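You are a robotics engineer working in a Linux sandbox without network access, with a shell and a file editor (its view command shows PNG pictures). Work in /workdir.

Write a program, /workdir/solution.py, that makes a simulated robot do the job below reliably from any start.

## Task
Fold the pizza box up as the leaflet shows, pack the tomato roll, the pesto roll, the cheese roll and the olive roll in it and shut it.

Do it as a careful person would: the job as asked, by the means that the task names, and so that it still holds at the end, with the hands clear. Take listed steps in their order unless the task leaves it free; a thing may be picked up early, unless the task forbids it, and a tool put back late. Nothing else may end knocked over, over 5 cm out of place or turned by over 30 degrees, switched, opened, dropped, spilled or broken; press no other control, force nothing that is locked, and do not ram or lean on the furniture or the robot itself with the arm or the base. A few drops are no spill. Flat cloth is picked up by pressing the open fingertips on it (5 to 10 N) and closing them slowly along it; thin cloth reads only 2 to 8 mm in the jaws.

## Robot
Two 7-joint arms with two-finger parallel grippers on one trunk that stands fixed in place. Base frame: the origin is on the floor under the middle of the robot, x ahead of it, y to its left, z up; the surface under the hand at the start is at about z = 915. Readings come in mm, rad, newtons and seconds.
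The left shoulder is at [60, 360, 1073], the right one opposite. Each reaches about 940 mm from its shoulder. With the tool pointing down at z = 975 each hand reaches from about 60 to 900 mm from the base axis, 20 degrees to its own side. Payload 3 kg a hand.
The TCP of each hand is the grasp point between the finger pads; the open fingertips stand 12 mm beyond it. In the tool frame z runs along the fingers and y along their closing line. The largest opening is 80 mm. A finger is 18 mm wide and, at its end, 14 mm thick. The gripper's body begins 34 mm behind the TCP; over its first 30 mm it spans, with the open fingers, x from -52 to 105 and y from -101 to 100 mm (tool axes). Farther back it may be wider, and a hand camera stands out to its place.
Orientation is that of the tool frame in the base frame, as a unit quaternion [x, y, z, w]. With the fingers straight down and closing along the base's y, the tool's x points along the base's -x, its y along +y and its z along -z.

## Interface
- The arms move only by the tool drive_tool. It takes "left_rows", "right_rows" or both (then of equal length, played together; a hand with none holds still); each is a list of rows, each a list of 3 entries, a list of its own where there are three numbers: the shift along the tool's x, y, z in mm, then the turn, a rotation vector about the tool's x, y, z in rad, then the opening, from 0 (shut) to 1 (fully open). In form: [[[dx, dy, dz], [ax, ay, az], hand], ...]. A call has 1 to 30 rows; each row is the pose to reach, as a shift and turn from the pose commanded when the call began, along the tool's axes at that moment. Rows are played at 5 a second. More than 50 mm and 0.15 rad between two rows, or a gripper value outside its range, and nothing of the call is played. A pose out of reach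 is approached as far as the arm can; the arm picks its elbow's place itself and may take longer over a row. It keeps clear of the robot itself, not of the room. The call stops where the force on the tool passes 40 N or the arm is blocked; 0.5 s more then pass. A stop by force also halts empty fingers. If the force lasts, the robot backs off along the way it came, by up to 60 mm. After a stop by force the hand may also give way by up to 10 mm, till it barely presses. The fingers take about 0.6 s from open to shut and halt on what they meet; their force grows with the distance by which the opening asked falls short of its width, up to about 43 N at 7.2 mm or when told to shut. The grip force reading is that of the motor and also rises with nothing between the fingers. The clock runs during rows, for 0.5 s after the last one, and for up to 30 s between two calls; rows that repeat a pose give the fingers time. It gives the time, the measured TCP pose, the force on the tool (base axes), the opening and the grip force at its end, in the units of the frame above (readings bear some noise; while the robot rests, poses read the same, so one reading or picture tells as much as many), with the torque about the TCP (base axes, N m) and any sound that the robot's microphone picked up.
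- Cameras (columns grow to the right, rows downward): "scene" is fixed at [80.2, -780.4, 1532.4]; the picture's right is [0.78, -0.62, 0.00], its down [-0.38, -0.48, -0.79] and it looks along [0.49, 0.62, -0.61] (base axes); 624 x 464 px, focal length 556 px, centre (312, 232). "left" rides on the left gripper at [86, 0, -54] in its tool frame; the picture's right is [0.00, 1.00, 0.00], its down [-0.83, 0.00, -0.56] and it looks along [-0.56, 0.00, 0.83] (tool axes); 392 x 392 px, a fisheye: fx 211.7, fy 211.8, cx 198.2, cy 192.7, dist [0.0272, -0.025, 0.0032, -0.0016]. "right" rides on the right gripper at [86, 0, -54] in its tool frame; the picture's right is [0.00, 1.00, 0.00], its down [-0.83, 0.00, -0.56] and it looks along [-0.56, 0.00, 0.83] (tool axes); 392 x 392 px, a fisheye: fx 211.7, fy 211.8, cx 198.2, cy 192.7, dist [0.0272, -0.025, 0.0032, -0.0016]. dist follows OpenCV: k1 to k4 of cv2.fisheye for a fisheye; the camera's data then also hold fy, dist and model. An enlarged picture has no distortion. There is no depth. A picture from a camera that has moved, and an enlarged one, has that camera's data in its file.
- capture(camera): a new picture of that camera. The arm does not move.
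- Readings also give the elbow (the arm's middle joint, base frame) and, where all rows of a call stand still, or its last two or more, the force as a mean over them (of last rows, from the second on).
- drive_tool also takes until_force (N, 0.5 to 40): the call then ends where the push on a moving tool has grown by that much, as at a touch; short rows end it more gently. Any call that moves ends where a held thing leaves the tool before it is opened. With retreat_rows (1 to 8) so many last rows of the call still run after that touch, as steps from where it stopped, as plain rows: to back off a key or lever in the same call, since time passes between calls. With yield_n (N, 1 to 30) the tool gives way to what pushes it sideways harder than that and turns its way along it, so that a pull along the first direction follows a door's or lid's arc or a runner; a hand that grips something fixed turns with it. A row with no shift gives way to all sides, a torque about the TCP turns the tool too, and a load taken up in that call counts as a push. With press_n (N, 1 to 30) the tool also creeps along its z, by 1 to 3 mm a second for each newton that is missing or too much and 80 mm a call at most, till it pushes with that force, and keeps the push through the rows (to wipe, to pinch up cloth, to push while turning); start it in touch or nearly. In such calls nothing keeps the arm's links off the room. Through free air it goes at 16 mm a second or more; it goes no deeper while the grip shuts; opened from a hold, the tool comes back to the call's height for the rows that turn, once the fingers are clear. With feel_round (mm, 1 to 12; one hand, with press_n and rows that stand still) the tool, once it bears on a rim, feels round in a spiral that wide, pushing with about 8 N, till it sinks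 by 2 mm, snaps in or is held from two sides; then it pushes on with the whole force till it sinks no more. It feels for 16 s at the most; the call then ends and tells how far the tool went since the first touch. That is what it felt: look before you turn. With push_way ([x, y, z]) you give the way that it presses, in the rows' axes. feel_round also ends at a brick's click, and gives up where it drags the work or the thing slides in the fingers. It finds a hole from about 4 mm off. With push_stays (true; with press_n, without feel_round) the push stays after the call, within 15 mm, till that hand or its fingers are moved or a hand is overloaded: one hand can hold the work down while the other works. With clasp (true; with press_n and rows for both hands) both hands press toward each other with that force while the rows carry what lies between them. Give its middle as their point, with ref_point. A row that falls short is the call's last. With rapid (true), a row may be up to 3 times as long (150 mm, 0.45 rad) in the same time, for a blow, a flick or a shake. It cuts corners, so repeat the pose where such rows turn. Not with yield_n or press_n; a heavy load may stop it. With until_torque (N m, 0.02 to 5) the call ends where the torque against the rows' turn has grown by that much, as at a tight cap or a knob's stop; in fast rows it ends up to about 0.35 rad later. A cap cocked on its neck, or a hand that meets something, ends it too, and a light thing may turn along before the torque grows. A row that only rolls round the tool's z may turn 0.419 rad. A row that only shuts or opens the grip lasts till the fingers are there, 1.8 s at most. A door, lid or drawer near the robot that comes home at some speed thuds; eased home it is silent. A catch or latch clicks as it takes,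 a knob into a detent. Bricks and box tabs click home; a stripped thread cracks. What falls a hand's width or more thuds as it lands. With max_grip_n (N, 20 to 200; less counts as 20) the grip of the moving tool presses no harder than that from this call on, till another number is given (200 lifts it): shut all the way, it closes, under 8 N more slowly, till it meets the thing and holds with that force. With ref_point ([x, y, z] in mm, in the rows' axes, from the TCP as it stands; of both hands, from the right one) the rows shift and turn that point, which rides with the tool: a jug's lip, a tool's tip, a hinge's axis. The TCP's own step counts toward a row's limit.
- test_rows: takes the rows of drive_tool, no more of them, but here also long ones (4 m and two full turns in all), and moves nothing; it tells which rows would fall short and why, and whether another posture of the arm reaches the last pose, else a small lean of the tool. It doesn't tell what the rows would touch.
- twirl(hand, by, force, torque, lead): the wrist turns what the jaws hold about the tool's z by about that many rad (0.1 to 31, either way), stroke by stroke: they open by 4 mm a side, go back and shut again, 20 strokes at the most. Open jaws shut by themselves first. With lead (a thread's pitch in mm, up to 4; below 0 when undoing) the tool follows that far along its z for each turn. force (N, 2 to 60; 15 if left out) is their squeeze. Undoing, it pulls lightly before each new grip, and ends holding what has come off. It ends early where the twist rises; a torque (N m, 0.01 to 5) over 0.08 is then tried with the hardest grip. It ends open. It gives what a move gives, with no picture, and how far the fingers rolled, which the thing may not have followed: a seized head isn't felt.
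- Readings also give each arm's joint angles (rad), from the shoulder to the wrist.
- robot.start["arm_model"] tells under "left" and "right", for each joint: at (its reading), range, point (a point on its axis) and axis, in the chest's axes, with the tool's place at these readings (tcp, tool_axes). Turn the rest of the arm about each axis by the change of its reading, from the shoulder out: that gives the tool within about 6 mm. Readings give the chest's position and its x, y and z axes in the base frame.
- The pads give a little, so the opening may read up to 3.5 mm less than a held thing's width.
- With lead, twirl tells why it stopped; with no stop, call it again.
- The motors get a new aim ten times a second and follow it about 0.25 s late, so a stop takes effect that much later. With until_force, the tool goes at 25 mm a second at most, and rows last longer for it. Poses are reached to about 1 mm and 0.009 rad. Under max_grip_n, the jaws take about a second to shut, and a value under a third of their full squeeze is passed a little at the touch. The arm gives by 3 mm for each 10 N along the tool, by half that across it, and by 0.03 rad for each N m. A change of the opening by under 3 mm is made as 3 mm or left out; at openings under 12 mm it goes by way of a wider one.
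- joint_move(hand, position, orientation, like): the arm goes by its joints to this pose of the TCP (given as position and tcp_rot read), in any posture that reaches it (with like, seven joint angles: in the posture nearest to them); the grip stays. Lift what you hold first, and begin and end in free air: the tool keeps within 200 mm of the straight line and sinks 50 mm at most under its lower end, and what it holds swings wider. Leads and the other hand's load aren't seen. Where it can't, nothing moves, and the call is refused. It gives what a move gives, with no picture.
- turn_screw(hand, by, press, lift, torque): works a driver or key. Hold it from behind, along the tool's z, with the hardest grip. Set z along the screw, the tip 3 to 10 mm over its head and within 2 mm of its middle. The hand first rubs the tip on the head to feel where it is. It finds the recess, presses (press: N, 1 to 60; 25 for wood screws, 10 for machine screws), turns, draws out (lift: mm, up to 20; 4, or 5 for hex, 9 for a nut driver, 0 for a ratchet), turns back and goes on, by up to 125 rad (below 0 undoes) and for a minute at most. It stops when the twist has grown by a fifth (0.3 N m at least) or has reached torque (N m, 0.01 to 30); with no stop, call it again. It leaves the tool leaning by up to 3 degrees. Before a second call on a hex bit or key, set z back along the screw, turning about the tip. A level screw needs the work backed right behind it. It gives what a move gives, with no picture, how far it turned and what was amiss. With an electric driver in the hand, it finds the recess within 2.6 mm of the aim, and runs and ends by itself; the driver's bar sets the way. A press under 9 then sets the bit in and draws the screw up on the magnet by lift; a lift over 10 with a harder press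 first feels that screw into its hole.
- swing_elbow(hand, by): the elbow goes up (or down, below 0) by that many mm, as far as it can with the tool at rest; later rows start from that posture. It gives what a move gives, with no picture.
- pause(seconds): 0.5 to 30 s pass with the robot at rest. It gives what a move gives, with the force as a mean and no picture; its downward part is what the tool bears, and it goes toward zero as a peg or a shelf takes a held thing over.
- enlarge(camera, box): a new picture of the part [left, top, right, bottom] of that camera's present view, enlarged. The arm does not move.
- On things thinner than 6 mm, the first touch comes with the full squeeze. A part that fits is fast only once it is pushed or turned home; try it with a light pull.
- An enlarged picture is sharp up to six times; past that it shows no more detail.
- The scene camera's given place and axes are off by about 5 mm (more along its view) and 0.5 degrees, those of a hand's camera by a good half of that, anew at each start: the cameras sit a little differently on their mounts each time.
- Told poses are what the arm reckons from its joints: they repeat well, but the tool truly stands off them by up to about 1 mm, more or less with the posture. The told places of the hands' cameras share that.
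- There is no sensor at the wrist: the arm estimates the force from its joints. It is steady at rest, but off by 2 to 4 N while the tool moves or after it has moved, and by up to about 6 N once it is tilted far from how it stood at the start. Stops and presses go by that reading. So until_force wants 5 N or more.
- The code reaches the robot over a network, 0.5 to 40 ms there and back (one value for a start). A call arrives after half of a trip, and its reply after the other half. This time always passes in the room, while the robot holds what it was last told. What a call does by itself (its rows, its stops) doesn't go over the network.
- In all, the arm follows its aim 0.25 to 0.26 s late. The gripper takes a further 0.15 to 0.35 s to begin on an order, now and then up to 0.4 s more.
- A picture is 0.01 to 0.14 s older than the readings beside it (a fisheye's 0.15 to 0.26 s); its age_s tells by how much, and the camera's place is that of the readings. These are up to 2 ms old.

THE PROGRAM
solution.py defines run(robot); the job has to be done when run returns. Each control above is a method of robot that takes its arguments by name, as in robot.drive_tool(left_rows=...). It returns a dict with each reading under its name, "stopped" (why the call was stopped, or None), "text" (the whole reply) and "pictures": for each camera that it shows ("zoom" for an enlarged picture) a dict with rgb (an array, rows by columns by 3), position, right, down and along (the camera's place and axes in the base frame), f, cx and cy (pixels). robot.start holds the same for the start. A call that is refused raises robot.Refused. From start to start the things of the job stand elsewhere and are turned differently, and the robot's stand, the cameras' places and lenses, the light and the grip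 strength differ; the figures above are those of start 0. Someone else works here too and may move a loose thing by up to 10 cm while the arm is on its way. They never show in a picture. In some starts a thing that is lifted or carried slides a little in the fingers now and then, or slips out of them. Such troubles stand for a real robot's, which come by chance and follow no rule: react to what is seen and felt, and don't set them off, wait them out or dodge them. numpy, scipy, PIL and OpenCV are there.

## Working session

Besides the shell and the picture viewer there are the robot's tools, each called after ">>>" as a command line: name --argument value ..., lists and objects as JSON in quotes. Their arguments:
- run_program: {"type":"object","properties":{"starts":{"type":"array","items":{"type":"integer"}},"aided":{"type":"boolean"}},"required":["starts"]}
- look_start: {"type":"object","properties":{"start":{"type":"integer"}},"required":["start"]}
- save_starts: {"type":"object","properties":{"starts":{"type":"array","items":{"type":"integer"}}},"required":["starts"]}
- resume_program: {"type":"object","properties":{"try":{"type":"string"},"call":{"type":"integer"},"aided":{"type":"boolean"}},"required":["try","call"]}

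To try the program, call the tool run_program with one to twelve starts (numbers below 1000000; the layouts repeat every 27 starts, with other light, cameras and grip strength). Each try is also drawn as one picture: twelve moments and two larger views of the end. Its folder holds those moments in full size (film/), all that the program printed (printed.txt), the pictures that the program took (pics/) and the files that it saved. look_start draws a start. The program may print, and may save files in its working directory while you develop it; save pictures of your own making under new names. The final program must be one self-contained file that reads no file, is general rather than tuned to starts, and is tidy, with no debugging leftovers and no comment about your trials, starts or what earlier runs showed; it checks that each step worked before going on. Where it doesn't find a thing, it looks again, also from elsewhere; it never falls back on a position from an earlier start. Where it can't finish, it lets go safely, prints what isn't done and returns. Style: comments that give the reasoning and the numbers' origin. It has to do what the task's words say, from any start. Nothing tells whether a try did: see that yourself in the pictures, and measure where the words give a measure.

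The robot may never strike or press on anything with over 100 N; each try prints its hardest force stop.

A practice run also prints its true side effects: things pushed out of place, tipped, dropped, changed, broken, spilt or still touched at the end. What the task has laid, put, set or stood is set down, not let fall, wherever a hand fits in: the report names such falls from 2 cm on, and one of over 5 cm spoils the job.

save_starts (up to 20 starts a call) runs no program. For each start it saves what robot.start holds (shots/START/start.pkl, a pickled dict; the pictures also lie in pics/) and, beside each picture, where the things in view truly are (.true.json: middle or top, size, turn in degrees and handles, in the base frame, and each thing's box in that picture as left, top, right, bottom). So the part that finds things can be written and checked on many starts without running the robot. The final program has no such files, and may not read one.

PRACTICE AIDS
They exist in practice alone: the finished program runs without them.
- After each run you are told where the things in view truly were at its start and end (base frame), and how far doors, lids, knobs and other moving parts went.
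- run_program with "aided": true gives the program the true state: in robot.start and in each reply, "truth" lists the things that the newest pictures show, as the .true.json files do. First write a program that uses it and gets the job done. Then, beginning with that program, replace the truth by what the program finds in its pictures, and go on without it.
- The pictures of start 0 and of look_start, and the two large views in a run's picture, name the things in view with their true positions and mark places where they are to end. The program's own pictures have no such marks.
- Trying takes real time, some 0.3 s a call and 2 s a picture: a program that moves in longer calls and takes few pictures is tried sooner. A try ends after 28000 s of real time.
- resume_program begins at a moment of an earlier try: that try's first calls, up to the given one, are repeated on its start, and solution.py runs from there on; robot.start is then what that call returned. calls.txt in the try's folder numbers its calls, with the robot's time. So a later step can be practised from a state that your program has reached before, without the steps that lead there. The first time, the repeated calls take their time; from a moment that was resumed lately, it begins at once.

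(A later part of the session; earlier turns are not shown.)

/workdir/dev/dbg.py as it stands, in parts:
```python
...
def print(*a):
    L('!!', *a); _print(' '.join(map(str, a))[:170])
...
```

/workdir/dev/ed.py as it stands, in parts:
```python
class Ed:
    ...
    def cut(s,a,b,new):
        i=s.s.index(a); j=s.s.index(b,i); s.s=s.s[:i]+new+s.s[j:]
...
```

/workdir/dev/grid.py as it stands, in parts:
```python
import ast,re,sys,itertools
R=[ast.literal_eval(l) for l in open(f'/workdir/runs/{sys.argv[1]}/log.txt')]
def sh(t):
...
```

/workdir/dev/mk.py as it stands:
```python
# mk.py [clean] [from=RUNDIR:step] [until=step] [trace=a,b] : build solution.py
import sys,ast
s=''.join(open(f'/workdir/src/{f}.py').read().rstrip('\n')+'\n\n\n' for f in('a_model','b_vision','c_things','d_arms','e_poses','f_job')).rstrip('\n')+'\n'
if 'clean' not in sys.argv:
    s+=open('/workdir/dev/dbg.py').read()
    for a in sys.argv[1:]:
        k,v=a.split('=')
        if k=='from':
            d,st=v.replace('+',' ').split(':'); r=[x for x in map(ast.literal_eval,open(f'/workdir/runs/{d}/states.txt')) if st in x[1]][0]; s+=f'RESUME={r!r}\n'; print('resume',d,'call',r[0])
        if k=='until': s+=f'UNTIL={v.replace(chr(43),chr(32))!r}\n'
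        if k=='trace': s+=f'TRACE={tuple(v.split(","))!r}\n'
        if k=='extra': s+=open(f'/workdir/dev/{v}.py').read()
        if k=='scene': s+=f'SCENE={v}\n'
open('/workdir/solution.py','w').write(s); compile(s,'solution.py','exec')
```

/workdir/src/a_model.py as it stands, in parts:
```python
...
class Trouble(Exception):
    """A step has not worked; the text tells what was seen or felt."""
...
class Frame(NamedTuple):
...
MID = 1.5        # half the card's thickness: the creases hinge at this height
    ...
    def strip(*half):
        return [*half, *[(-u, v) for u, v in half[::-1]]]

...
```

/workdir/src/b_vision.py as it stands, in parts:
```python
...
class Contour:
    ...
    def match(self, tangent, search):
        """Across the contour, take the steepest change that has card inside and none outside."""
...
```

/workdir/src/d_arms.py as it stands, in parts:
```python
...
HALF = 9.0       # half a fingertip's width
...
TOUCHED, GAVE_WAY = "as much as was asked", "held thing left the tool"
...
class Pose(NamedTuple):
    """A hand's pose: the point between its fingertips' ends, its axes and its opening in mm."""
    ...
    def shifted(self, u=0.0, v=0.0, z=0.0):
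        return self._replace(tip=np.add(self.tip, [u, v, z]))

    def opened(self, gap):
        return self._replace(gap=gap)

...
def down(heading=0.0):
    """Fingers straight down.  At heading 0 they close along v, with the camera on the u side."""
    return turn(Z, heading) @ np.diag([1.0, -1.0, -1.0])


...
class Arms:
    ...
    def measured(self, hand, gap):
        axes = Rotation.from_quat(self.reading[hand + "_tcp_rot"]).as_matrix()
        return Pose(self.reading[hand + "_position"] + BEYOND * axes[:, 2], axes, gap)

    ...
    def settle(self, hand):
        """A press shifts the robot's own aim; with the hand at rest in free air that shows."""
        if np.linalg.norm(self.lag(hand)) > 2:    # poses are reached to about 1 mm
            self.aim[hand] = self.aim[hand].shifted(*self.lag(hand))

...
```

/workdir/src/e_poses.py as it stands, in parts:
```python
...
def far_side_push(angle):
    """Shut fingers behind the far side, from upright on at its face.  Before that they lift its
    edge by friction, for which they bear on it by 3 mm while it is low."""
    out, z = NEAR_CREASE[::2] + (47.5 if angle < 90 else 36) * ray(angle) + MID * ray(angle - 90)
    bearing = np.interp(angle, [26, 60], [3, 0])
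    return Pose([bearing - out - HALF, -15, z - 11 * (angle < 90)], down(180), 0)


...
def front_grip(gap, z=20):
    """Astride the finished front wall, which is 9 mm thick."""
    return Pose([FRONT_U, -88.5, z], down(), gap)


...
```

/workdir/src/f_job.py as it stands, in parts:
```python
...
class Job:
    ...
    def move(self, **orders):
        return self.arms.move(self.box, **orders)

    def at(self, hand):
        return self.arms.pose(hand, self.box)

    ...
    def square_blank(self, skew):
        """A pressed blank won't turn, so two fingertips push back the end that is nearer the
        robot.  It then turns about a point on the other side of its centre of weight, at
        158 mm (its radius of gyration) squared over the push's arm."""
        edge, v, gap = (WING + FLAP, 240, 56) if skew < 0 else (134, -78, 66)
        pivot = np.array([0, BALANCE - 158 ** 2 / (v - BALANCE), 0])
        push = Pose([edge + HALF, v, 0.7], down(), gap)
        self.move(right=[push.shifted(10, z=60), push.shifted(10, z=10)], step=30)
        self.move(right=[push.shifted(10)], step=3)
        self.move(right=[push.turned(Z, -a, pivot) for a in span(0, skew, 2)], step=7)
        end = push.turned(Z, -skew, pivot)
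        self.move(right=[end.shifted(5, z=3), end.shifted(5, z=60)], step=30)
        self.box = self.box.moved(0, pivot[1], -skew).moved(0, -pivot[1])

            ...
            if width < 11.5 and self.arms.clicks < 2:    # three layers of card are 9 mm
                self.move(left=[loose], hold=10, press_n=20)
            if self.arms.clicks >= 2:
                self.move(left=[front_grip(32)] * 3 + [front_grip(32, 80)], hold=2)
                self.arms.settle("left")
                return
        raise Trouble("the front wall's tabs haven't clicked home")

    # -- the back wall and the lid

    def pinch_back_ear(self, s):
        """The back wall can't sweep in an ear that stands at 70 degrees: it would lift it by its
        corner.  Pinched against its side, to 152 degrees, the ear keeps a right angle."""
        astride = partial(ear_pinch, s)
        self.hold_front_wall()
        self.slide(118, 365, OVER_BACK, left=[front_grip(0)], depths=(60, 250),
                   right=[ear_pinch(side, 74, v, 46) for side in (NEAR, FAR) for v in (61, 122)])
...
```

```bash
cd /workdir; ls runs/071_start11/ runs/071_start11/pics | head -80 | tr '\n' ' '; sed -n 1,152p src/a_model.py
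```

```text
runs/071_start11/: calls.txt film film.png log.txt pics printed.txt solution.py states.txt v1.pkl v103.pkl v107.pkl v11.pkl v113.pkl v117.pkl v126.pkl v132.pkl v155.pkl v18.pkl v193.pkl v195.pkl v203.pkl v226.pkl v228.pkl v236.pkl v259.pkl v261.pkl v269.pkl v292.pkl v3.pkl v31.pkl v33.pkl v40.pkl v46.pkl v5.pkl v53.pkl v57.pkl v59.pkl v62.pkl v68.pkl v7.pkl v79.pkl v86.pkl v92.pkl v98.pkl  runs/071_start11/pics: 000_left.json 000_left.png 000_right.json 000_right.png 000_scene.json 000_scene.png 003_right.json 003_right.png 006_right.json 006_right.png 008_right.json 008_right.png 011_right.json 011_right.png 013_right.json 013_right.png 022_right.json 022_right.png 039_right.json 039_right.png 041_right.json 041_right.png 050_right.json 050_right.png 058_right.json 058_right.png 066_right.json 066_right.png 069_right.json 069_right.png 071_left.json 071_left.png 074_left.json """Fold a pizza box up from its flat blank, pack four rolls in it and shut it.

Folded card springs back to a little over half of the angle it was bent to, so every
panel is bent well past its final angle.  One hand holds the box while the other folds.

All poses are written in the box's frame, in mm and degrees: the origin is on the counter
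under the middle of the base, u points to the side nearer the robot, v points to the lid
(the robot's right) and z points up.  The hand cameras tell where that frame is.
"""
from contextlib import suppress
from functools import partial
from typing import NamedTuple

import cv2
import numpy as np
from scipy.optimize import least_squares, linear_sum_assignment
from scipy.spatial.transform import Rotation


class Trouble(Exception):
    """A step has not worked; the text tells what was seen or felt."""


# ------------------------------------------------------------------------------ geometry

TABLE = 915.0    # height of the counter, from the task
X, Y, Z = np.eye(3)


def turn(axis, degrees):
    return Rotation.from_rotvec(np.radians(degrees) * np.asarray(axis, float)).as_matrix()


def ray(degrees):
    """Unit vector of a plane, at an angle to its first axis."""
    return np.array([np.cos(np.radians(degrees)), np.sin(np.radians(degrees))])


def unit(vectors):
    return vectors / np.maximum(np.linalg.norm(vectors, axis=-1, keepdims=True), 1e-9)


def wrap(degrees):
    return (degrees + 180) % 360 - 180


def span(first, last, step):
    """Even steps of at most `step` from first to last, both included."""
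    return np.linspace(first, last, int(np.ceil(abs(last - first) / step - 1e-9)) + 1)


class Frame(NamedTuple):
    """A place and a heading on the counter, in the robot's base frame."""
    x: float
    y: float
    yaw: float

    @property
    def axes(self):
        return turn(Z, self.yaw)

    def to_room(self, points):
        return np.asarray(points, float) @ self.axes.T + [self.x, self.y, TABLE]

    def from_room(self, points):
        return (np.asarray(points, float) - [self.x, self.y, TABLE]) @ self.axes

    def moved(self, u, v, yaw=0.0):
        return Frame(*self.to_room([u, v, 0])[:2], self.yaw + yaw)


# ------------------------------------------------------------------------------- the box
# Sizes are those of the die-cut blank, measured in rectified pictures to about 0.5 mm.

MID = 1.5        # half the card's thickness: the creases hinge at this height
SIDE = 86.5      # u of the side creases
END = 91.5       # v of the back crease, -v of the front crease
EAR = 88.0       # v of the ears' creases
WALL = 48.0      # from crease to crease up the front and back walls
WALL_TOP = 7.0   # the strip between the front wall and the inner wall
INNER = 47.5     # the inner wall, with its tabs
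LID = 173.0      # from the lid's crease to the flap's
WING = 81.5      # u of the wings' creases
FLAP = 39.0      # depth of the flap and the wings
LID_ROOT = END + WALL
LID_END = LID_ROOT + LID
NEAR, FAR, BACK, FRONT = 1, -1, 1, -1    # signs of u and v


def cut_panels():
    """name: (parent, way out from the crease, the crease's distance that way, outline)."""
    def strip(*half):
        return [*half, *[(-u, v) for u, v in half[::-1]]]

    top, inner, foot = -LID_ROOT - np.cumsum([0, WALL_TOP, INNER])
    panels = {
        "base": (None, X, 0, strip((SIDE, -END), (SIDE, END))),
        "front": ("base", -Y, END, strip((87, -END), (87, top))),
        "top": ("front", -Y, -top, strip((84, top), (84, inner))),
        "inner": ("top", -Y, -inner, strip((82.5, inner), (80, foot + 2.5), (64, foot + 2.5),
                                           (61, foot), (32, foot), (29, foot + 2.5))),
        "back": ("base", Y, END, strip((86, END), (86, LID_ROOT))),
        "lid": ("back", Y, LID_ROOT, strip((WING, LID_ROOT), (WING, LID_END))),
        "flap": ("lid", Y, LID_END, strip((77, LID_END), (65, LID_END + FLAP))),
    }
    wing = [(145, 0), (147, 9), (153, 17), (162, 24), (175, 32), (190, 39), (290, 39), (305, 0)]
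    for s in NEAR, FAR:
        side = [(SIDE, -EAR), (134, -EAR), (134, EAR), (SIDE, EAR)]
        panels["side", s] = ("base", s * X, SIDE, [(s * u, v) for u, v in side])
        panels["wing", s] = ("lid", s * X, WING, [(s * (WING + h), v) for v, h in wing])
        for t, end in (BACK, 142), (FRONT, 146):
            ear = [(89, EAR), (89, end), (122.5, end), (132.5, end - 20), (132.5, EAR)]
            panels["ear", s, t] = (("side", s), t * Y, EAR, [(s * u, t * v) for u, v in ear])
    return panels


PANELS = cut_panels()


def rim_of(outline, pitch=6.0):
    """Points round an outline in the card's middle plane, with the outline's direction."""
    corners = np.c_[outline, np.full(len(outline), MID)]
    points, along = [], []
    for a, b in zip(corners, np.roll(corners, -1, 0)):
        count = max(1, round(np.linalg.norm(b - a) / pitch))
        points += [a + (b - a) * (i + 0.5) / count for i in range(count)]
        along += [unit(b - a)] * count
    return np.array(points), np.array(along)


RIMS = {name: rim_of(panel[3]) for name, panel in PANELS.items()}


def folded(angles):
    """Turn and shift that take each panel from the flat blank to these crease angles."""
    places = {None: (np.eye(3), np.zeros(3))}
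    for name, (parent, out, distance, _) in PANELS.items():
        axes, shift = places[parent]
        fold, hinge = turn(np.cross(out, Z), angles.get(name, 0)), out * distance + MID * Z
        places[name] = (axes @ fold, shift + axes @ (hinge - fold @ hinge))
    del places[None]
    return places


def rim_points(angles):
    """All rim points of the folded box, the rims' directions and the panels' normals."""
    parts = [(RIMS[name][0] @ axes.T + shift, RIMS[name][1] @ axes.T,
              np.tile(axes[:, 2], (len(RIMS[name][0]), 1)))
             for name, (axes, shift) in folded(angles).items()]
    return [np.vstack(column) for column in zip(*parts)]
```

```bash
cd /workdir; cat > dev/x6.py <<'E'
def seat_tabs(self):
    for _ in range(6):
        grip = front_grip(0, 8.5).shifted(v=-2)
        self.move(left=[grip], hold=8, may_stop=GAVE_WAY)
        width = self.arms.width("left")
        if width < 9.6 and self.arms.clicks < 2:
            self.move(left=[grip], hold=10, press_n=25, may_stop=GAVE_WAY)
        loose = grip.opened(max(12, width + 3.5))
        self.move(left=[loose], hold=2)
        self.arms.aim["left"] = self.arms.measured("left", loose.gap)
        if width < 9.6 and self.arms.clicks < 2:
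            self.move(left=[self.at("left")], hold=10, press_n=20)
        if self.arms.clicks >= 2:
            self.move(left=[front_grip(32)] * 3 + [front_grip(32, 80)], hold=2)
            self.arms.settle("left")
            return
    raise _Until
Job.seat_tabs = seat_tabs
E
python3 dev/mk.py from=071_start11:roll+the until=square+the trace=seat_tabs,roll_over extra=x6; grep -A12 "m149 seat" runs/059_start7/log.txt | cut -c5-150 | head -9
```

```text
resume 071_start11 call 155
m149 seat_tabs:1233 t293 L [ 29.2 -85.4   7. ] e [-0.8  3.1 -2.5] F [ 2.5  1.3 20.3] w 14.1 g 7.7  
m150 seat_tabs:1228 t296 L [ 29.1 -86.2   7.1] e [-0.9  2.3 -2.4] F [ 4.7 -2.1 20.1] w 12.3 g 30.1  
m151 seat_tabs:1231 t298 L [ 29.1 -86.1   8. ] e [-0.9  2.4 -1.5] F [ 0.  -0.3  0.8] w 15.4 g 0.0  
m152 seat_tabs:1228 t301 L [ 28.8 -86.5   7.9] e [-1.2  2.  -1.6] F [-0.1 -3.   2.3] w 9.0 g 36.9  
m153 seat_tabs:1231 t302 L [ 28.8 -85.7   7.7] e [-1.2  2.8 -1.8] F [-0.1 -1.9  1.9] w 12.0 g 0.1  
m154 seat_tabs:1233 t305 L [ 28.  -84.9   7.1] e [-2.   3.6 -2.4] F [ 3.6 -3.8 19.5] w 12.5 g 1.7  
m155 seat_tabs:1228 t307 L [ 28. -86.   7.] e [-2.   2.5 -2.5] F [ 5.  -5.8 21.6] w 9.0 g 36.9  
m156 seat_tabs:1231 t310 L [ 27.9 -86.3   7.5] e [-2.1  2.2 -2. ] F [ 0.1 -0.3  0.5] w 13.0 g 0.1  
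M157 seat_tabs:1233 t312 L [ 27.1 -84.7   5.1] e [-2.9  3.8 -4.4] F [ 4.7 -1.5 19.5] w 13.0 g 0.0  ['heard: click, click']
```

>>> resume_program --try "071_start11" --call 155 --aided true

```text
start 11: the program ran to its end; ended at 351 s after 47 calls; force stops 1, the hardest at 40 N; side effects: pizza box right side is still touched; picture: runs/072_start11/film.png
truly, at the start (base frame, mm): pizza box middle [604.0, -180.0, 916.0], turned -166.0 degrees; tomato roll middle [585.0, 199.0, 929.0], turned -109.0 degrees; pizza box inside top [605.0, -182.0, 918.0], turned -166.0 degrees; pesto roll middle [613.0, 279.0, 929.0], turned -39.0 degrees; cheese roll middle [506.0, 227.0, 929.0], turned 31.0 degrees; olive roll middle [533.0, 306.0, 929.0], turned 101.0 degrees; pizza box right side middle [497.0, -207.0, 916.0], turned to 0.0 degrees (shut 90.0, open 0.0); pizza box front wall middle [577.0, -68.0, 916.0], turned to -0.0 degrees (shut 90.0, open 0.0); pizza box wall top middle [571.0, -41.0, 916.0], turned to -0.0 degrees (shut 90.0, open 0.0); pizza box right front ear middle [469.0, -92.0, 916.0], turned to -0.0 degrees (shut 90.0, open 0.0); small baking tin middle [559.0, 253.0, 920.0], turned -109.0 degrees; pizza box back wall middle [632.0, -293.0, 916.0], turned to -0.0 degrees (shut 90.0, open 0.0); pizza box left side middle [712.0, -154.0, 916.0], turned to 0.0 degrees (shut 90.0, open 0.0); pizza box inner wall middle [564.0, -15.0, 916.0], turned to 0.0 degrees (shut 90.0, open 0.0); pizza box right back ear middle [524.0, -318.0, 916.0], turned to 0.0 degrees (shut 90.0, open 0.0); pizza box left front ear middle [684.0, -40.0, 916.0], turned to -0.0 degrees (shut 90.0, open 0.0)
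truly, at the end (base frame, mm): pizza box middle [532.0, -167.0, 918.0], turned 179.0 degrees; tomato roll middle [585.0, 199.0, 929.0], turned -109.0 degrees; pizza box inside top [532.0, -169.0, 920.0], turned 179.0 degrees; pesto roll middle [613.0, 279.0, 929.0], turned -39.0 degrees; cheese roll middle [506.0, 227.0, 929.0], turned 31.0 degrees; olive roll middle [533.0, 306.0, 929.0], turned 101.0 degrees; pizza box right back ear middle [468.0, -264.0, 944.0], turned to 66.5 degrees (shut 90.0, open 0.0); pizza box right side middle [446.0, -165.0, 943.0], turned to 89.0 degrees (shut 90.0, open 0.0); pizza box back wall middle [529.0, -283.0, 919.0], turned to -0.8 degrees (shut 90.0, open 0.0); pizza box wall top middle [535.0, -78.0, 966.0], turned to 82.2 degrees (shut 90.0, open 0.0); pizza box left back ear middle [592.0, -267.0, 943.0], turned to 67.2 degrees (shut 90.0, open 0.0); pizza box front wall middle [535.0, -75.0, 941.0], turned to 89.4 degrees (shut 90.0, open 0.0); pizza box inner wall middle [534.0, -82.0, 943.0], turned to 96.8 degrees (shut 90.0, open 0.0); pizza box right lid wing middle [426.0, -394.0, 919.0], turned to 0.0 degrees (shut 90.0, open 0.0); pizza box lid middle [527.0, -393.0, 918.0], turned to -0.3 degrees (shut 90.0, open 0.0); pizza box left side middle [619.0, -169.0, 942.0], turned to 88.8 degrees (shut 90.0, open 0.0)
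truly, parts that move: pizza box right side turns from 90 (shut) to 0 (open) degrees: 0 at the start, -0.8 to 96.3 on the way, 89 at the end; pizza box front wall turns from 90 (shut) to 0 (open) degrees: -0 at the start, -0 to 90.6 on the way, 89.4 at the end; pizza box wall top turns from 90 (shut) to 0 (open) degrees: -0 at the start, -0 to 97.7 on the way, 82.2 at the end; pizza box right front ear turns from 90 (shut) to 0 (open) degrees: -0 at the start, -0 to 128.5 on the way, 89.6 at the end; pizza box back wall turns from 90 (shut) to 0 (open) degrees: -0 at the start, -2.6 to 6.6 on the way, -0.8 at the end; pizza box left side turns from 90 (shut) to 0 (open) degrees: 0 at the start, 0 to 136.2 on the way, 88.8 at the end; pizza box inner wall turns from 90 (shut) to 0 (open) degrees: 0 at the start, 0 to 107 on the way, 96.8 at the end; pizza box right back ear turns from 90 (shut) to 0 (open) degrees: 0 at the start, 0 to 120.5 on the way, 66.5 at the end
```

```bash
cd /workdir; cat > dev/tr.sh <<'E'
# tr.sh RUNDIR regex-of-angles [tail]
python3 - "$@" <<'P'
import sys,re
L=open(f'/workdir/runs/{sys.argv[1]}/log.txt').read().split('\n'); o=[]
for l in L:
    if l.strip().startswith('>'): o[-1]+=' > '+' '.join(x for x in l.split() if re.match(sys.argv[2],x))
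    else: o.append(re.sub(r'\s+',' ',re.sub(r'STOP stopped in row \d+ \(\w+ hand\): (.{22}).*',r'STOP \1',l))[:170])
print('\n'.join(o[-int(sys.argv[3]) if len(sys.argv)>3 else 0:]))
P
E
bash dev/tr.sh 072_start11 'front|top|inner|Ffe|Nfe|Fside' 22
```

```text
 m164 roll_over:1209 t320 L [ 29.7 -80.5 57.3] e [-0.3 -0.9 1.4] F [-0.8 -2.9 3.5] w 49.0 g 0.0  > front=91 inner=14 Ffe=109 Fside=85 Nfe=90 top=72
 m166 roll_over:1218 t321 L [ 30.5 -76.4 53.7] e [ 0.5 -0.3 1.4] F [-0.9 -2.3 3.6] w 44.3 g 0.0  > front=91 inner=12 Ffe=105 Fside=87 Nfe=90 top=78
 m168 roll_over:1218 t322 L [ 30.4 -75.2 49.3] e [ 0.4 -0.2 1.6] F [ 0.1 -1.5 5.2] w 44.3 g 0.0  > front=91 inner=12 Ffe=103 Fside=90 Nfe=90 top=84
 m170 roll_over:1218 t323 L [ 30.3 -74.1 44.7] e [0.3 0.3 1.7] F [-0.2 0.5 3.3] w 41.5 g 0.2  > front=90 inner=12 Ffe=98 Fside=91 Nfe=90 top=91
 m172 roll_over:1218 t324 L [ 30.2 -73.1 40.5] e [0.2 0.9 2.2] F [-0.5 0.4 5.2] w 41.2 g 0.0  > front=90 inner=14 Ffe=97 Fside=92 Nfe=90 top=95
 m174 roll_over:1218 t325 L [ 30. -73.1 37.1] e [-0. 0.8 4.2] F [ 0.2 -0.8 7.1] w 40.0 g 3.4  > front=90 inner=18 Ffe=96 Fside=92 Nfe=90 top=95
 m176 roll_over:1218 t326 L [ 30.2 -73.7 29.3] e [0.2 0.5 2.3] F [-0.1 -0.8 5.4] w 38.4 g 1.0  > front=90 inner=29 Ffe=90 Fside=90 Nfe=90 top=97
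 m178 roll_over:1218 t327 L [ 30.5 -74.2 22.2] e [0.5 0.9 1.2] F [-0.5 -0.4 3.9] w 37.5 g 4.5  > front=90 inner=37 Ffe=90 Fside=90 Nfe=90 top=98
 m180 roll_over:1218 t329 L [ 30.1 -75.7 17.8] e [0.1 0.7 2.6] F [-0.1 0.1 0.3] w 34.1 g 2.8 STOP the held thing left th > front=90 inner=45 Ffe=90 Fside=90 Nfe=90 top=98
 m182 roll_over:1218 t330 L [ 29.5 -77.7 12. ] e [-0.5 0.4 2.5] F [0.4 1.5 0.6] w 30.1 g 2.5 STOP the held thing left th > front=90 inner=54 Ffe=90 Fside=90 Nfe=90 top=97
 m184 roll_over:1218 t332 L [ 29.6 -81. 11.7] e [-0.4 1. 2.2] F [0.6 2.1 3.5] w 24.8 g 6.3  > front=90 inner=62 Ffe=90 Fside=90 Nfe=90 top=96
 m186 roll_over:1218 t334 L [ 29.8 -82.8 12.2] e [-0.2 1.2 2.7] F [-1.8 3. 5. ] w 22.9 g 13.1  > front=89 inner=69 Ffe=90 Fside=89 Nfe=90 top=92
 m188 seat_tabs:1725 t336 L [ 30.5 -87.3 13. ] e [0.5 3.2 4.5] F [1.3 6.3 7.4] w 17.1 g 16.4  > front=89 inner=91 Ffe=90 Fside=88 Nfe=90 top=78
 m190 seat_tabs:1730 t338 L [ 30.4 -85.7 14.3] e [0.4 4.8 5.8] F [ 0.1 2.7 -0.8] w 21.1 g 0.6  > front=89 inner=92 Ffe=90 Fside=88 Nfe=90 top=74
 m192 seat_tabs:1725 t341 L [ 29.9 -91.5 10. ] e [-0.1 -1. 1.5] F [ 2.6 9.3 10.6] w 9.3 g 22.6  > front=90 inner=107 Ffe=90 Fside=88 Nfe=90 top=73
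 M194 seat_tabs:1728 t343 L [ 29.8 -91.1 8.3] e [-0.2 -0.6 -0.2] F [ 5. 7. 24.5] w 9.3 g 22.6 ['heard: click, click'] > front=90 inner=100 Ffe=90 Fside=89 Nfe=90 top=81
 m196 seat_tabs:1730 t346 L [ 30.5 -89.4 9.2] e [0.5 1.1 0.7] F [-0.7 0.3 -1. ] w 13.3 g 0.1  > front=90 inner=98 Ffe=90 Fside=89 Nfe=90 top=81
 m198 seat_tabs:1735 t348 L [ 28. -94. 65.4] e [ -2. -5.5 -14.6] F [-0.2 0.5 -0.8] w 32.2 g 0.0  > front=89 inner=97 Ffe=90 Fside=89 Nfe=90 top=82
 m200 look:865 t350 L [ -24.6 -123.6 163.7] e [-0.1 3.4 -0.3] F [-1.5 -0.3 -0.6] w 79.7 g 0.0 
 #201 fit ok [ 531.7 -168.8 178.7] share 0.79 doubt 0.5 front:89/89.4 top:90/82.2 inner:99/96.8 true-est u -0.2 v -1.8 yaw 0.3 tilt 1 | back=-1 front=89 inner=97 Fbe=67 F
 end t 349.8 back=-1 front=89 inner=97 Fbe=67 Ffe=90 Nbe=66 Nfe=90 Nside=89 top=82
```

```bash
cd /workdir; cat > /tmp/e4.py <<'E'
exec(open('/workdir/dev/ed.py').read())
with Ed('f_job') as e:
    e.cut('    def seat_tabs(self):','    # -- the back wall and the lid','''    def seat_tabs(self):
        """Pinched shut, the inner wall's tabs scrape over the base to their slots, which takes
        20 N.  For a weak grip the fingers go as low as the palm allows, lean on the inner wall
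        and let go in between.  Pressed down, each tab enters with a click."""
        grip = front_grip(0, 8.5).shifted(v=-2)
        for _ in range(8):
            self.move(left=[grip], hold=8, may_stop=GAVE_WAY)
            width = self.arms.width("left")
            home = width < 10    # three layers of card are 9 mm
            if home:    # the outer pad slides in a light grip; the inner one takes its wall along
                self.move(left=[grip], hold=10, press_n=25, max_grip_n=20, may_stop=GAVE_WAY)
            self.move(left=[grip.opened(max(12, width + 3.5))], hold=2, max_grip_n=200)
            self.arms.settle("left")
            if home:    # the palm on the wall's top does the rest
                self.move(left=[self.at("left")], hold=10, press_n=20)
                self.move(left=[self.at("left").shifted(z=12)], hold=1)
                self.arms.settle("left")
            if self.arms.clicks >= 2:
                self.move(left=[front_grip(32)] * 3 + [front_grip(32, 80)], hold=2)
                return self.arms.settle("left")
        raise Trouble("the front wall's tabs haven't clicked home")

''')
    e('push = Pose([edge + HALF, v, 0.7], down(), gap)','push = Pose([edge + HALF, v, MID], down(), gap)')
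with Ed('e_poses') as e:
    e('z - 11 * (angle < 90)]','max(2.5, z - 11 * (angle < 90))]')
E
python3 /tmp/e4.py; cat dev/ed.py; awk '/== pack the olive/,/== shut/' runs/071_start2/log.txt | cut -c1-170 | grep -v "rest\|look\|withdraw"; grep -c . runs/071_start2/states.txt;  python3 dev/mk.py from=071_start2:roll+the until=square+the trace=seat_tabs
```

```text
class Ed:
    def __init__(s,f): s.f='/workdir/src/'+f+'.py'; s.s=open(s.f).read()
    def __enter__(s): return s
    def __call__(s,a,b):
        assert s.s.count(a)==1,(a,s.s.count(a)); s.s=s.s.replace(a,b)
    def cut(s,a,b,new):
        i=s.s.index(a); j=s.s.index(b,i); s.s=s.s[:i]+new+s.s[j:]
    def __exit__(s,t,*a):
        if t is None: open(s.f,'w').write(s.s)
== pack the olive roll call 312 t 599
  loose [[-26.0, -304.0]] true [[33.0, 32.0, 13.0], [-32.0, -32.0, 13.0], [34.0, -35.0, 13.0], [-26.0, -304.0, 14.0]]
    m317 pick_roll:1389 t607 L [ -26.2 -303.7  181.1] e [ 0.  -0.2 -0.9] F [-0.2  0.6  0.4] w 66.0 g 0.0  
    m320 pick_roll:1398 t610 L [ -25.4 -301.9   41.9] e [ 0.8  0.7 -0.1] F [-0.   0.1  1.6] w 66.0 g 0.1  
    m321 pick_roll:1399 t611 L [ -25.5 -302.1   11.4] e [ 0.7  0.4 -0.6] F [0.3 0.2 1.1] w 66.0 g 0.1  
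    m322 pick_roll:1403 t612 L [ -25.7 -302.4   11.5] e [ 0.5  0.1 -0.5] F [0.6 0.7 1. ] w 53.1 g 0.1  
    m323 pick_roll:1406 t614 L [ -25.7 -302.4   11.5] e [ 0.5  0.1 -0.5] F [0.6 0.7 1. ] w 50.2 g 0.0  
    m328 pick_roll:1406 t619 L [ -25.7 -302.4   11.5] e [ 0.5  0.1 -0.5] F [0.6 0.6 0.9] w 46.9 g 0.1  
!! pack the olive roll: the fingers don't close on the roll
  #343 fit ok [648.6 -91.1 178.5] share 0.75 doubt 0.4 true-est u 0.6 v -2.1 yaw 0.5 tilt 0 | back=34 front=89 inner=93 Fbe=89 Ffe=90 Fwing=91 Fside=89 Nbe=87 Nside=89 to
  packed [[32.0, 34.0], [-32.0, -30.0], [34.0, -32.0]] astray []
  loose [[-111.0, -273.0]] true [[33.0, 34.0, 13.0], [-33.0, -31.0, 13.0], [33.0, -33.0, 13.0], [-111.0, -274.0, 14.0]]
    m348 pick_roll:1389 t646 L [-111.  -273.1  181.7] e [ 0.3  0.  -0.9] F [ 1.1 -1.1  1.5] w 66.0 g 0.1  
    m351 pick_roll:1398 t648 L [-109.8 -272.7   42.4] e [ 0.5  0.5 -0.2] F [1.8 1.2 1. ] w 66.0 g 0.0  
    m352 pick_roll:1399 t650 L [-110.2 -273.4   12.1] e [ 0.1 -0.3 -0.5] F [0.9 0.9 2.2] w 66.0 g 0.0  
    m353 pick_roll:1403 t651 L [-110.1 -273.3   12.2] e [ 0.2 -0.2 -0.4] F [-0.3  1.   1.9] w 53.1 g 0.1  
    m354 pick_roll:1406 t652 L [-110.1 -273.3   12.2] e [ 0.2 -0.2 -0.4] F [-0.2  1.   1.9] w 50.2 g 0.8  
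    m359 carry_roll:1420 t657 L [-110.  -273.7   41.2] e [ 0.3 -0.5 -0.8] F [ 1.1  0.4 -0.8] w 50.2 g 1.1  
    m364 carry_roll:1423 t668 L [-32.4  32.9  32.8] e [ 0.6 -0.1 -0.2] F [1.3 0.5 0.5] w 50.2 g 0.5  
    m365 carry_roll:1424 t669 L [-32.7  33.   11.2] e [0.3 0.  0.2] F [0.5 0.4 1.8] w 50.2 g 1.4  
    m366 carry_roll:1428 t671 L [-32.7  33.   10.4] e [ 0.3  0.  -0.6] F [0.7 0.  1.1] w 59.4 g 0.2  
    m367 carry_roll:1429 t673 L [-33.  33. 101.] e [0. 0. 0.] F [0.3 0.1 1.3] w 59.4 g 0.1  
  #370 fit ok [648.2 -91.1 178.6] share 0.77 doubt 0.4 true-est u 0.2 v -2.1 yaw 0.4 tilt 0 | back=34 front=89 inner=93 Fbe=89 Ffe=90 Fwing=91 Fside=89 Nbe=87 Nside=89 to
  packed [[-33.0, 33.0], [32.0, 35.0], [33.0, -32.0], [-32.0, -29.0]] astray []
== shut the lid call 370 t 680
25
resume 071_start2 call 122
```

>>> resume_program --try "071_start2" --call 122 --aided true

```text
start 2: the program ran to its end; ended at 295 s after 32 calls; force stops 0; side effects: pizza box right side is still touched; picture: runs/073_start2/film.png
truly, at the start (base frame, mm): pizza box middle [720.0, -190.0, 916.0], turned 178.0 degrees; tomato roll middle [769.0, 129.0, 929.0], turned -89.0 degrees; pizza box inside top [720.0, -191.0, 918.0], turned 178.0 degrees; pesto roll middle [767.0, 213.0, 929.0], turned -19.0 degrees; cheese roll middle [685.0, 127.0, 929.0], turned 51.0 degrees; olive roll middle [683.0, 211.0, 929.0], turned 121.0 degrees; pizza box right side middle [609.0, -185.0, 916.0], turned to 0.0 degrees (shut 90.0, open 0.0); pizza box right front ear middle [614.0, -68.0, 916.0], turned to -0.0 degrees (shut 90.0, open 0.0); pizza box right back ear middle [605.0, -300.0, 916.0], turned to 0.0 degrees (shut 90.0, open 0.0); pizza box front wall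 middle [725.0, -74.0, 916.0], turned to -0.0 degrees (shut 90.0, open 0.0); pizza box wall top middle [726.0, -47.0, 916.0], turned to -0.0 degrees (shut 90.0, open 0.0); pizza box inner wall middle [727.0, -20.0, 916.0], turned to 0.0 degrees (shut 90.0, open 0.0); pizza box back wall middle [715.0, -305.0, 916.0], turned to -0.0 degrees (shut 90.0, open 0.0); small baking tin middle [726.0, 170.0, 920.0], turned -89.0 degrees; pizza box left side middle [831.0, -194.0, 916.0], turned to 0.0 degrees (shut 90.0, open 0.0); pizza box right lid wing middle [610.0, -415.0, 916.0], turned to 0.0 degrees (shut 90.0, open 0.0)
truly, at the end (base frame, mm): pizza box middle [669.0, -187.0, 917.0], turned 178.0 degrees; tomato roll middle [769.0, 129.0, 929.0], turned -89.0 degrees; pizza box inside top [669.0, -189.0, 919.0], turned 178.0 degrees; pesto roll middle [767.0, 213.0, 929.0], turned -19.0 degrees; cheese roll middle [685.0, 127.0, 929.0], turned 51.0 degrees; olive roll middle [683.0, 211.0, 929.0], turned 121.0 degrees; pizza box right back ear middle [604.0, -284.0, 942.0], turned to 67.0 degrees (shut 90.0, open 0.0); pizza box right side middle [582.0, -184.0, 942.0], turned to 89.1 degrees (shut 90.0, open 0.0); pizza box back wall middle [665.0, -303.0, 918.0], turned to -0.5 degrees (shut 90.0, open 0.0); pizza box wall top middle [672.0, -98.0, 965.0], turned to 89.1 degrees (shut 90.0, open 0.0); pizza box left back ear middle [728.0, -288.0, 942.0], turned to 65.4 degrees (shut 90.0, open 0.0); pizza box front wall middle [672.0, -95.0, 941.0], turned to 89.4 degrees (shut 90.0, open 0.0); pizza box inner wall middle [671.0, -102.0, 941.0], turned to 90.0 degrees (shut 90.0, open 0.0); pizza box right lid wing middle [561.0, -413.0, 918.0], turned to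 0.0 degrees (shut 90.0, open 0.0); pizza box lid middle [662.0, -413.0, 917.0], turned to 0.0 degrees (shut 90.0, open 0.0); pizza box left side middle [756.0, -189.0, 941.0], turned to 89.2 degrees (shut 90.0, open 0.0)
truly, parts that move: pizza box right side turns from 90 (shut) to 0 (open) degrees: 0 at the start, 0 to 98.5 on the way, 89.1 at the end; pizza box right front ear turns from 90 (shut) to 0 (open) degrees: -0 at the start, -0 to 127.6 on the way, 89.6 at the end; pizza box right back ear turns from 90 (shut) to 0 (open) degrees: 0 at the start, 0 to 121.7 on the way, 67 at the end; pizza box front wall turns from 90 (shut) to 0 (open) degrees: -0 at the start, -0.5 to 90.6 on the way, 89.4 at the end; pizza box wall top turns from 90 (shut) to 0 (open) degrees: -0 at the start, -0 to 98.2 on the way, 89.1 at the end; pizza box inner wall turns from 90 (shut) to 0 (open) degrees: 0 at the start, 0 to 104.2 on the way, 90 at the end; pizza box back wall turns from 90 (shut) to 0 (open) degrees: -0 at the start, -2.7 to 6.5 on the way, -0.5 at the end; pizza box left side turns from 90 (shut) to 0 (open) degrees: 0 at the start, 0 to 136.8 on the way, 89.2 at the end
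```

```bash
cd /workdir; bash dev/tr.sh 073_start2 'front|top|inner' 10; cat src/c_things.py
```

```text
 m140 seat_tabs:1227 t282 L [ 30. -89.9 12.1] e [0. 0.6 3.6] F [2. 2.3 8.5] w 9.2 g 39.6  > front=90 inner=104 top=76
 M142 seat_tabs:1231 t284 L [ 29.9 -89.5 11.6] e [-0.1 1. 3.1] F [ 4.4 -0.1 24.7] w 9.2 g 19.8 ['heard: click, click'] > front=90 inner=100 top=80
 m144 seat_tabs:1232 t286 L [ 29.3 -89.4 11.3] e [-0.7 1.1 2.8] F [1.2 1.5 1. ] w 12.2 g 0.0  > front=90 inner=99 top=80
 m146 seat_tabs:1235 t289 L [ 28.7 -87.8 4.6] e [-0.6 1.7 -6.7] F [ 4.6 -0.4 19.6] w 12.2 g 0.0  > front=90 inner=90 top=89
 m148 seat_tabs:1236 t290 L [ 29.5 -89.4 5.3] e [ 0.1 -0. -18. ] F [-0.1 1.2 2.2] w 12.2 g 0.2  > front=89 inner=90 top=89
 m150 seat_tabs:1239 t292 L [ 29.9 -88.3 80.1] e [-0.1 0.2 0.1] F [0.4 0.8 2.2] w 32.3 g 0.0  > front=89 inner=90 top=89
 m152 look:865 t294 L [ -7.5 -136.7 164. ] e [0.1 1. 0. ] F [0.5 0.6 1.3] w 79.9 g 0.1 
 #153 fit ok [ 668.5 -187.8 178.7] share 0.80 doubt 0.5 front:88/89.4 top:101/89.1 inner:87/90.0 true-est u -0.5 v -0.9 yaw -0.7 tilt 0 | front=89 inner=90 Fbe=65 Ffe=90 
 end t 293.9 front=89 inner=90 Fbe=65 Ffe=90 Nbe=67 Nfe=90 Nside=89 top=89

def find_counter(view, around):
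    """The counter's front edge near a place, as a frame on it whose u points out over the
    drop; None unless it shows along 25 cm.  Wood has little blue; floor and doors are grey."""
    cell, best = 2.0, (125, None)
    us, vs = np.arange(-150, 420, cell), np.arange(-450, 450, cell)
    for yaw in span(172, 188, 0.5):
        line = Frame(around.x, around.y, yaw)
        rgb, seen = view.from_above(line, us, vs, 0.0)
        grey = np.clip((view.hue(rgb)[..., 1] + 0.8) / 0.5, 0, 1)
        rise = ((grey[4:] - grey[:-4]) * (seen[4:] & seen[:-4])).sum(1)
        rise = np.convolve(rise, [0.25, 0.5, 0.25], "same")
        if rise.max() > best[0]:
            best = (rise.max(), line.moved(us[rise.argmax() + 2], 0))
    return best[1]


def free_run(view, counter, start, way):
    """How far along the counter's edge, from v = start, the 23 cm behind that edge are bare
    wood: the v of the first thing in the way, or of the end of what the view shows."""
    vs = start + way * np.arange(0, 260, 4.0)
    rgb, seen = view.from_above(counter, np.arange(-230, -14, 4.0), vs, 0.0)
    foreign = (view.hue(cv2.blur(rgb, (3, 3)))[..., 1] > -0.42) & seen
    blocked = cv2.erode(foreign.astype(np.uint8), np.ones((3, 3))).any(0) | (seen.mean(0) < 0.5)
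    return vs[blocked.argmax() if blocked.any() else -1] - 4 * way


# Hue of each roll's top, filling and dough together, in the order that the task lists them.
FILLINGS = {"tomato": (-0.55, -0.80), "pesto": (-0.30, -0.88),
            "cheese": (-0.37, -1.15), "olive": (-0.39, -0.77)}
ROLL = 26.0    # a roll's radius; it is 20 mm high


class Roll(NamedTuple):
    spot: np.ndarray
    hue: np.ndarray


def find_rolls(view, frame, around, reach):
    """The rolls within `reach` of a spot (u, v), the plainest first.  Dough has nearly the colour
    of the wood, so a roll is told by its filling: a spiral of 7.7 mm pitch.  Its correlation with
    the picture's fine pattern is about 0.6 on a roll and at most 0.3 anywhere else."""
    grid = np.arange(-reach - 17, reach + 18.0)
    rgb, seen = view.from_above(frame.moved(*around), grid, grid, 23.5)    # the tops' height
    yellow = np.log(np.maximum(rgb @ np.float32([1, 1, -1]), 0) + 20)    # shows the cheese best
    pattern = cv2.GaussianBlur(yellow, (0, 0), 1.3) - cv2.GaussianBlur(yellow, (0, 0), 2)
    x, y = np.mgrid[-17:18, -17:18]
    disc, phase = np.hypot(x, y) < 17, 2 * np.pi * np.hypot(x, y) / 7.7 - np.arctan2(y, x)

    def mean(image, weight=1):
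        return cv2.filter2D(np.float32(image), -1, np.float32(weight * disc / disc.sum()))

    match = np.hypot(mean(pattern, np.cos(phase)), mean(pattern, np.sin(phase)))
    hue, rolls = view.hue(mean(rgb)), []
    odd = np.min([np.linalg.norm(hue - known, axis=-1) for known in FILLINGS.values()], axis=0)
    match *= (odd < 0.25) * (mean(seen) > 0.99) / np.sqrt(np.abs(mean(pattern ** 2)) + 1e-5)
    while match.max() > 0.36:
        i, j = np.unravel_index(match.argmax(), match.shape)
        rolls.append(Roll(np.add(around, [grid[i], grid[j]]), hue[i, j]))
        match[np.hypot(*np.meshgrid(grid - grid[i], grid - grid[j], indexing="ij")) < 44] = 0
    return rolls
```

```bash
cd /workdir; for d in runs/071_start{2,3,4}; do grep "fit" $d/log.txt | tail -1 | cut -c1-130; grep -h "tuck_flap\|press_lid" $d/log.txt | cut -c5-190 | sed -n '3,4p;7p'; done; grep -h "press_lid\|tuck\|lid:" runs/064_start1/log.txt | cut -c1-200 | head -14; cat src/b_vision.py | sed -n 95,234p
```

```text
  #393 fit ok [647.8 -91.7 178.7] share 0.93 doubt 0.4 lid:89/93.6 back:89/ true-est u -0.1 v -2.7 yaw 0.3 tilt 0 | front=89 inner
m386 tuck_flap:1473 t722 L [ -0.6 -78.9  79.3] e [-0.6 -2.4  0.7] F [-0.1 -8.3  0.9] w 79.9 g 0.0  
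m387 tuck_flap:1475 t724 L [ -1.1 -83.1  59.9] e [-1.1 -2.   0. ] F [-0.3 -6.6  0.2] w 79.9 g 0.1 R [ 0.3 58.1 48.9] e [0.3 1.7 0.5] F [1.7 6.5 2.5] w 79.9 g 0.0  
m390 press_lid:1488 t732 L [ -0.3 -67.4  55.5] e [-0.3 -0.2 -0.1] F [-0.6 -1.4 -0.7] w 79.9 g 0.2  
  #384 fit ok [ 475.3 -203.1  179.5] share 0.90 doubt 0.4 lid:87/93.4 back:89/ true-est u -0.7 v -1.1 yaw 0.5 tilt 0 | front=89 in
m377 tuck_flap:1473 t709 L [ -0.6 -78.4  79.9] e [-0.6 -1.9  1.3] F [ 1.8 -6.6  2.9] w 80.1 g 0.0  
m378 tuck_flap:1475 t711 L [ -0.2 -82.2  60.4] e [-0.2 -1.1  0.5] F [ 1.9 -5.   3.8] w 80.1 g 0.1 R [-0.2 58.2 49.3] e [-0.2  1.9  0.9] F [-1.5  3.3  1.4] w 80.1 g 0.0  
m381 press_lid:1488 t719 L [  0.  -67.7  55.8] e [ 0.  -0.5  0.2] F [ 1.9 -0.4  2.5] w 80.1 g 0.0  
  #356 fit ok [ 535.8 -113.8  180.8] share 0.90 doubt 0.4 lid:86/93.4 back:91/ true-est u 0.7 v -4.8 yaw 0.2 tilt 0 | front=89 inn
m349 tuck_flap:1473 t678 L [ -0.1 -79.2  79. ] e [-0.1 -2.7  0.4] F [ 1.9 -8.3 -1.1] w 79.5 g 0.0  
m350 tuck_flap:1475 t680 L [ -0.2 -82.8  60.3] e [-0.2 -1.7  0.4] F [ 2.3 -7.3 -3.7] w 79.5 g 0.0 R [-0.6 58.4 48.8] e [-0.6  2.   0.4] F [-0.3  5.7  0. ] w 80.1 g 0.5  
m353 press_lid:1488 t688 L [  0.6 -67.4  56.2] e [ 0.6 -0.2  0.6] F [ 2.  -1.5 -3. ] w 79.5 g 0.0  
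    m193 fold_on_lid:1289 t384 L [ 34.7 -93.4  20.1] e [-0.2 -0.  -0.2] F [-1.2 -0.6 -0.4] w 9.4 g 30.6 R [-86.9 195.6 108.9] e [-0.4 -0.6  0.1] F [-0.9 -0.7  1.5] w 80.1 g 0.0  
    m194 fold_on_lid:1290 t386 R [-87.2 239.9  22. ] e [-0.6 -0.1 -0.4] F [-1.3  0.1  1.2] w 80.1 g 0.1  
    m195 fold_on_lid:1291 t387 R [-68.7 240.2  21.7] e [-0.2  0.2 -0.7] F [-3.2  0.8  0.3] w 80.1 g 0.0  
    m196 fold_on_lid:1292 t388 L [ 34.3 -90.1  20.8] e [-0.7 -0.3  0.8] F [ 1.  -1.1 -0.5] w 9.4 g 31.1  
    m197 fold_on_lid:1294 t390 R [-68.2 240.8   4.4] e [-0.4  0.8  0.4] F [-2.2  2.9  3. ] w 79.8 g 0.1  
    m198 fold_on_lid:1297 t391 R [-67.4 240.6   0.6] e [ 0.4  0.6 -3.4] F [ 1.1  3.6 20.4] w 80.1 g 0.1  
    m199 fold_on_lid:1298 t398 R [-43.6 240.2   8.7] e [-1.4  0.2 -3.4] F [-2.7  2.8 22.2] w 28.9 g 0.1  
    m200 fold_on_lid:1299 t401 R [-43.6 240.2   8.7] e [-1.4  0.2 -3.4] F [-3.5  3.2 21.6] w 28.9 g 0.2  
    m201 fold_on_lid:1300 t404 R [-50.8 239.9  11.9] e [-0.7 -0.1 -4.1] F [-1.2  1.4 20.2] w 46.0 g 0.0  
    m202 fold_on_lid:1303 t405 R [-49.8 239.7  17. ] e [  0.4  -0.3 -14.9] F [-2.5  0.   0.4] w 46.3 g 0.4  
    m203 fold_on_lid:1305 t406 R [-53.8 219.3  69.5] e [  0.4   0.  -15.2] F [-0.9  0.2  0.2] w 70.2 g 0.0  
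    m209 fold_on_lid:1289 t418 L [ 29.9 -96.7  19.9] e [ 0.  -0.6  0.1] F [-0.  -0.6  0.1] w 9.4 g 31.0 R [ 86.4 217.9  83.6] e [-0.1  0.6  0.5] F [-1.7  0.2  1.7] w 80.1 g 0.0  
    m210 fold_on_lid:1290 t419 R [ 86.  240.9  22.9] e [-0.5  0.9  0.5] F [-0.6 -1.4  1.9] w 80.1 g 0.1  
    m211 fold_on_lid:1291 t420 R [ 68.6 240.4  22.6] e [0.1 0.4 0.2] F [ 0.1 -0.8  0.3] w 80.1 g 0.0  
        self.clear = np.zeros(len(self.index), bool)
        if len(self.index):
            self.match(tangent[self.index], search)

    def pixels(self, frame, points, normal, mount=None):
        on_face = points[self.index] + self.face * normal[self.index]
        return self.view.project(frame.to_room(on_face), mount)

    def match(self, tangent, search):
        """Across the contour, take the steepest change that has card inside and none outside."""
        steps = np.arange(-search - 3, search + 3.1, 0.5)
        lines = self.edge[:, None] + steps[:, None] * self.out[:, None]
        rgb = np.mean([self.view.colour(lines + k * tangent[:, None]) for k in span(-2, 2, 1)], 0)
        card = self.view.cardness((rgb[:, :-2] + rgb[:, 1:-1] + rgb[:, 2:]) / 3)
        contrast = np.clip(card[:, :-10] - card[:, 10:], 0, 1)
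        slope = np.linalg.norm(np.sqrt(rgb[:, 7:-5]) - np.sqrt(rgb[:, 5:-7]), axis=-1)
        score = contrast * slope
        best = np.clip(score.argmax(1), 1, score.shape[1] - 2)
        rows = np.arange(len(best))[:, None]
        near = best[:, None] + [-1, 0, 1]
        weight = score[rows, near] ** 2 + 1e-9
        self.edge = self.edge + self.out * ((steps[6:-6][near] * weight).sum(1)
                                            / weight.sum(1))[:, None]
        self.clear = contrast[rows[:, 0], best] > 0.3

    def misses(self, frame, points, normal, mount=None):
        """Pixels by which the model stands off the clear edges."""
        off = self.pixels(frame, points, normal, mount) - self.edge
        return (off * self.out).sum(1)[self.clear]


class Fit(NamedTuple):
    frame: Frame
    angles: dict
    mount: np.ndarray
    share: float    # how much of the expected contour was found in its place
    doubt: float    # mm by which the base's corners might be off, for a pixel of noise


def fit_box(views, frame, angles, free=(), calibrate=False, searches=(12, 6, 3, 3)):
    """Fit the box's place to its contour in some views of one camera; with it the angles of
    the `free` creases, and the camera's mount if the views allow to `calibrate`.  Edges are
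    sought so many pixels either side of the contour, round by round."""
    def unpack(p):
        bent = {**angles, **dict(zip(free, p[3:]))}
        return Frame(*p[:3]), bent, p[-6:] if calibrate else views[0].mount

    def misses(p, contours):
        place, bent, mount = unpack(p)
        points, _, normal = rim_points(bent)
        return np.concatenate([c.misses(place, points, normal, mount) for c in contours])

    def cost(p, contours):
        return np.r_[misses(p, contours), (p - start) / leeway]

    # The leeway only keeps what the views don't show from drifting.
    start = np.r_[frame, [angles.get(name, 0) for name in free], np.zeros(6 * calibrate)]
    leeway = np.r_[20, 20, 10, np.full(len(free), 4), MOUNT_ERROR[:6 * calibrate]]
    p = start
    for search in searches:
        place, bent, mount = unpack(p)
        contours = [Contour(View(v.lens, (v.white, mount)), place, bent, search) for v in views]
        result = least_squares(cost, p, args=(contours,), loss="cauchy", f_scale=search / 4,
                               bounds=(start - 5 * leeway, start + 5 * leeway),
                               x_scale=leeway, max_nfev=8)
        p = result.x
    found = np.sum(np.abs(misses(p, contours)) < 1.5)
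    spread = np.diag(np.linalg.inv(result.jac.T @ result.jac + np.diag(leeway ** -2.0)))
    doubt = np.sqrt(spread[:3] @ [1, 1, np.radians(END) ** 2])
    return Fit(*unpack(p), found / max(1, sum(len(c.index) for c in contours)), doubt)


def match_box(view, frame, angles, unsure):
    """The best fit from a guess.  A wide search for edges makes up for a poor guess, but can be
    led off by shadows, so a narrow one is tried too.  The `unsure` creases are tried as expected,
    at the angles that `unsure` gives for a failed fold, and as gauged.  Till the camera is
    calibrated, its mount is fitted as well."""
    def best(frame, *shapes):
        return max((fit_box([view], frame, shape, unsure, not view.mount.any(), searches)
                    for shape in shapes for searches in ((4, 3, 3), (12, 6, 3, 3))),
                   key=lambda fit: fit.share)

    if not unsure:
        return best(frame, angles)
    fit = best(frame, angles, {**angles, **unsure})
    gauged = dict(fit.angles)
    for name in [*unsure] * min(2, len(unsure)):    # one panel may hide another
        gauged[name] = gauge_crease(view, fit.frame, gauged, name)
    return max(fit, best(fit.frame, gauged), key=lambda fit: fit.share)


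def search_box(view, frame, angles, reach, yaws):
    """Coarse place of the box within `reach` of a guess: where its shape, laid on the counter
    as this view would see it, has card just inside its border and none just outside."""
    cell, half = 4.0, 400
    grid = np.arange(-half - reach, half + reach + 1, cell)
    rgb, seen = view.from_above(frame, grid, grid, 2 * MID)
    card = cv2.medianBlur(view.cardness(rgb).astype(np.float32), 3)
    evidence = ((card - 0.4) * seen).astype(np.float32)
    eye = frame.from_room(view.place()[0])
    best = (-np.inf, frame)
    for yaw in yaws:
        points = rim_points(angles)[0] @ turn(Z, yaw).T
        flat = eye + (points - eye) * ((eye[2] - 2 * MID) / np.maximum(eye[2] - points[:, 2:], 20))
        size = int(2 * half / cell) + 1
        mask = shadow_of((flat[:, 1::-1] + half) / cell, (size, size)).astype(np.float32)
        score = cv2.matchTemplate(evidence, mask - cv2.blur(mask, (11, 11)), cv2.TM_CCORR)
        _, peak, _, (column, row) = cv2.minMaxLoc(score)
        if peak > best[0]:
            best = (peak, frame.moved(row * cell - reach, column * cell - reach, yaw))
    return best[1]


def gauge_crease(view, frame, angles, name):
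    """The angle of one crease at which the box's shape covers the most card and the least else.
    Of angles that do about equally well, as when the panel stands in front of other card, it is
    the one nearest to that expected."""
    pixels = np.stack(np.meshgrid(*map(np.arange, view.rgb.shape[1::-1])), -1)
    card = view.cardness(cv2.blur(view.rgb, (3, 3)))
    evidence = np.minimum(card / 0.35 - 1, 1) * view.shows(pixels)
    candidates = span(0, 117, 3)
    shapes = [view.project(frame.to_room(rim_points({**angles, name: a})[0])) for a in candidates]
    scores = np.array([(evidence * shadow_of(shape, evidence.shape)).sum() for shape in shapes])
    return min(candidates[scores > scores.max() - 40], key=lambda a: abs(a - angles[name]))


def gauge_ear(view, frame, angles, name):
    """An ear is seen edge on, and in front of other card.  What shows its angle is the line along
    which the flutes in its cut upper edge come and go, every 6 mm."""
    _, s, t = name
    grey = np.log(view.rgb[..., 1] + 10)
    edge = np.array([[s * 132.5, t * v, MID] for v in span(94, 121, 1)])

    def ripple(angle):
        axes, shift = folded({**angles, name: angle})[name]
        pixels = view.project(frame.to_room(edge @ axes.T + shift))
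        line = cv2.remap(grey, pixels[None].astype(np.float32), None, cv2.INTER_LINEAR)[0]
        return np.median(np.abs(line[6:] + line[:-6] - 2 * line[3:-3]))

    return max(span(-8, 104, 2), key=ripple)
```

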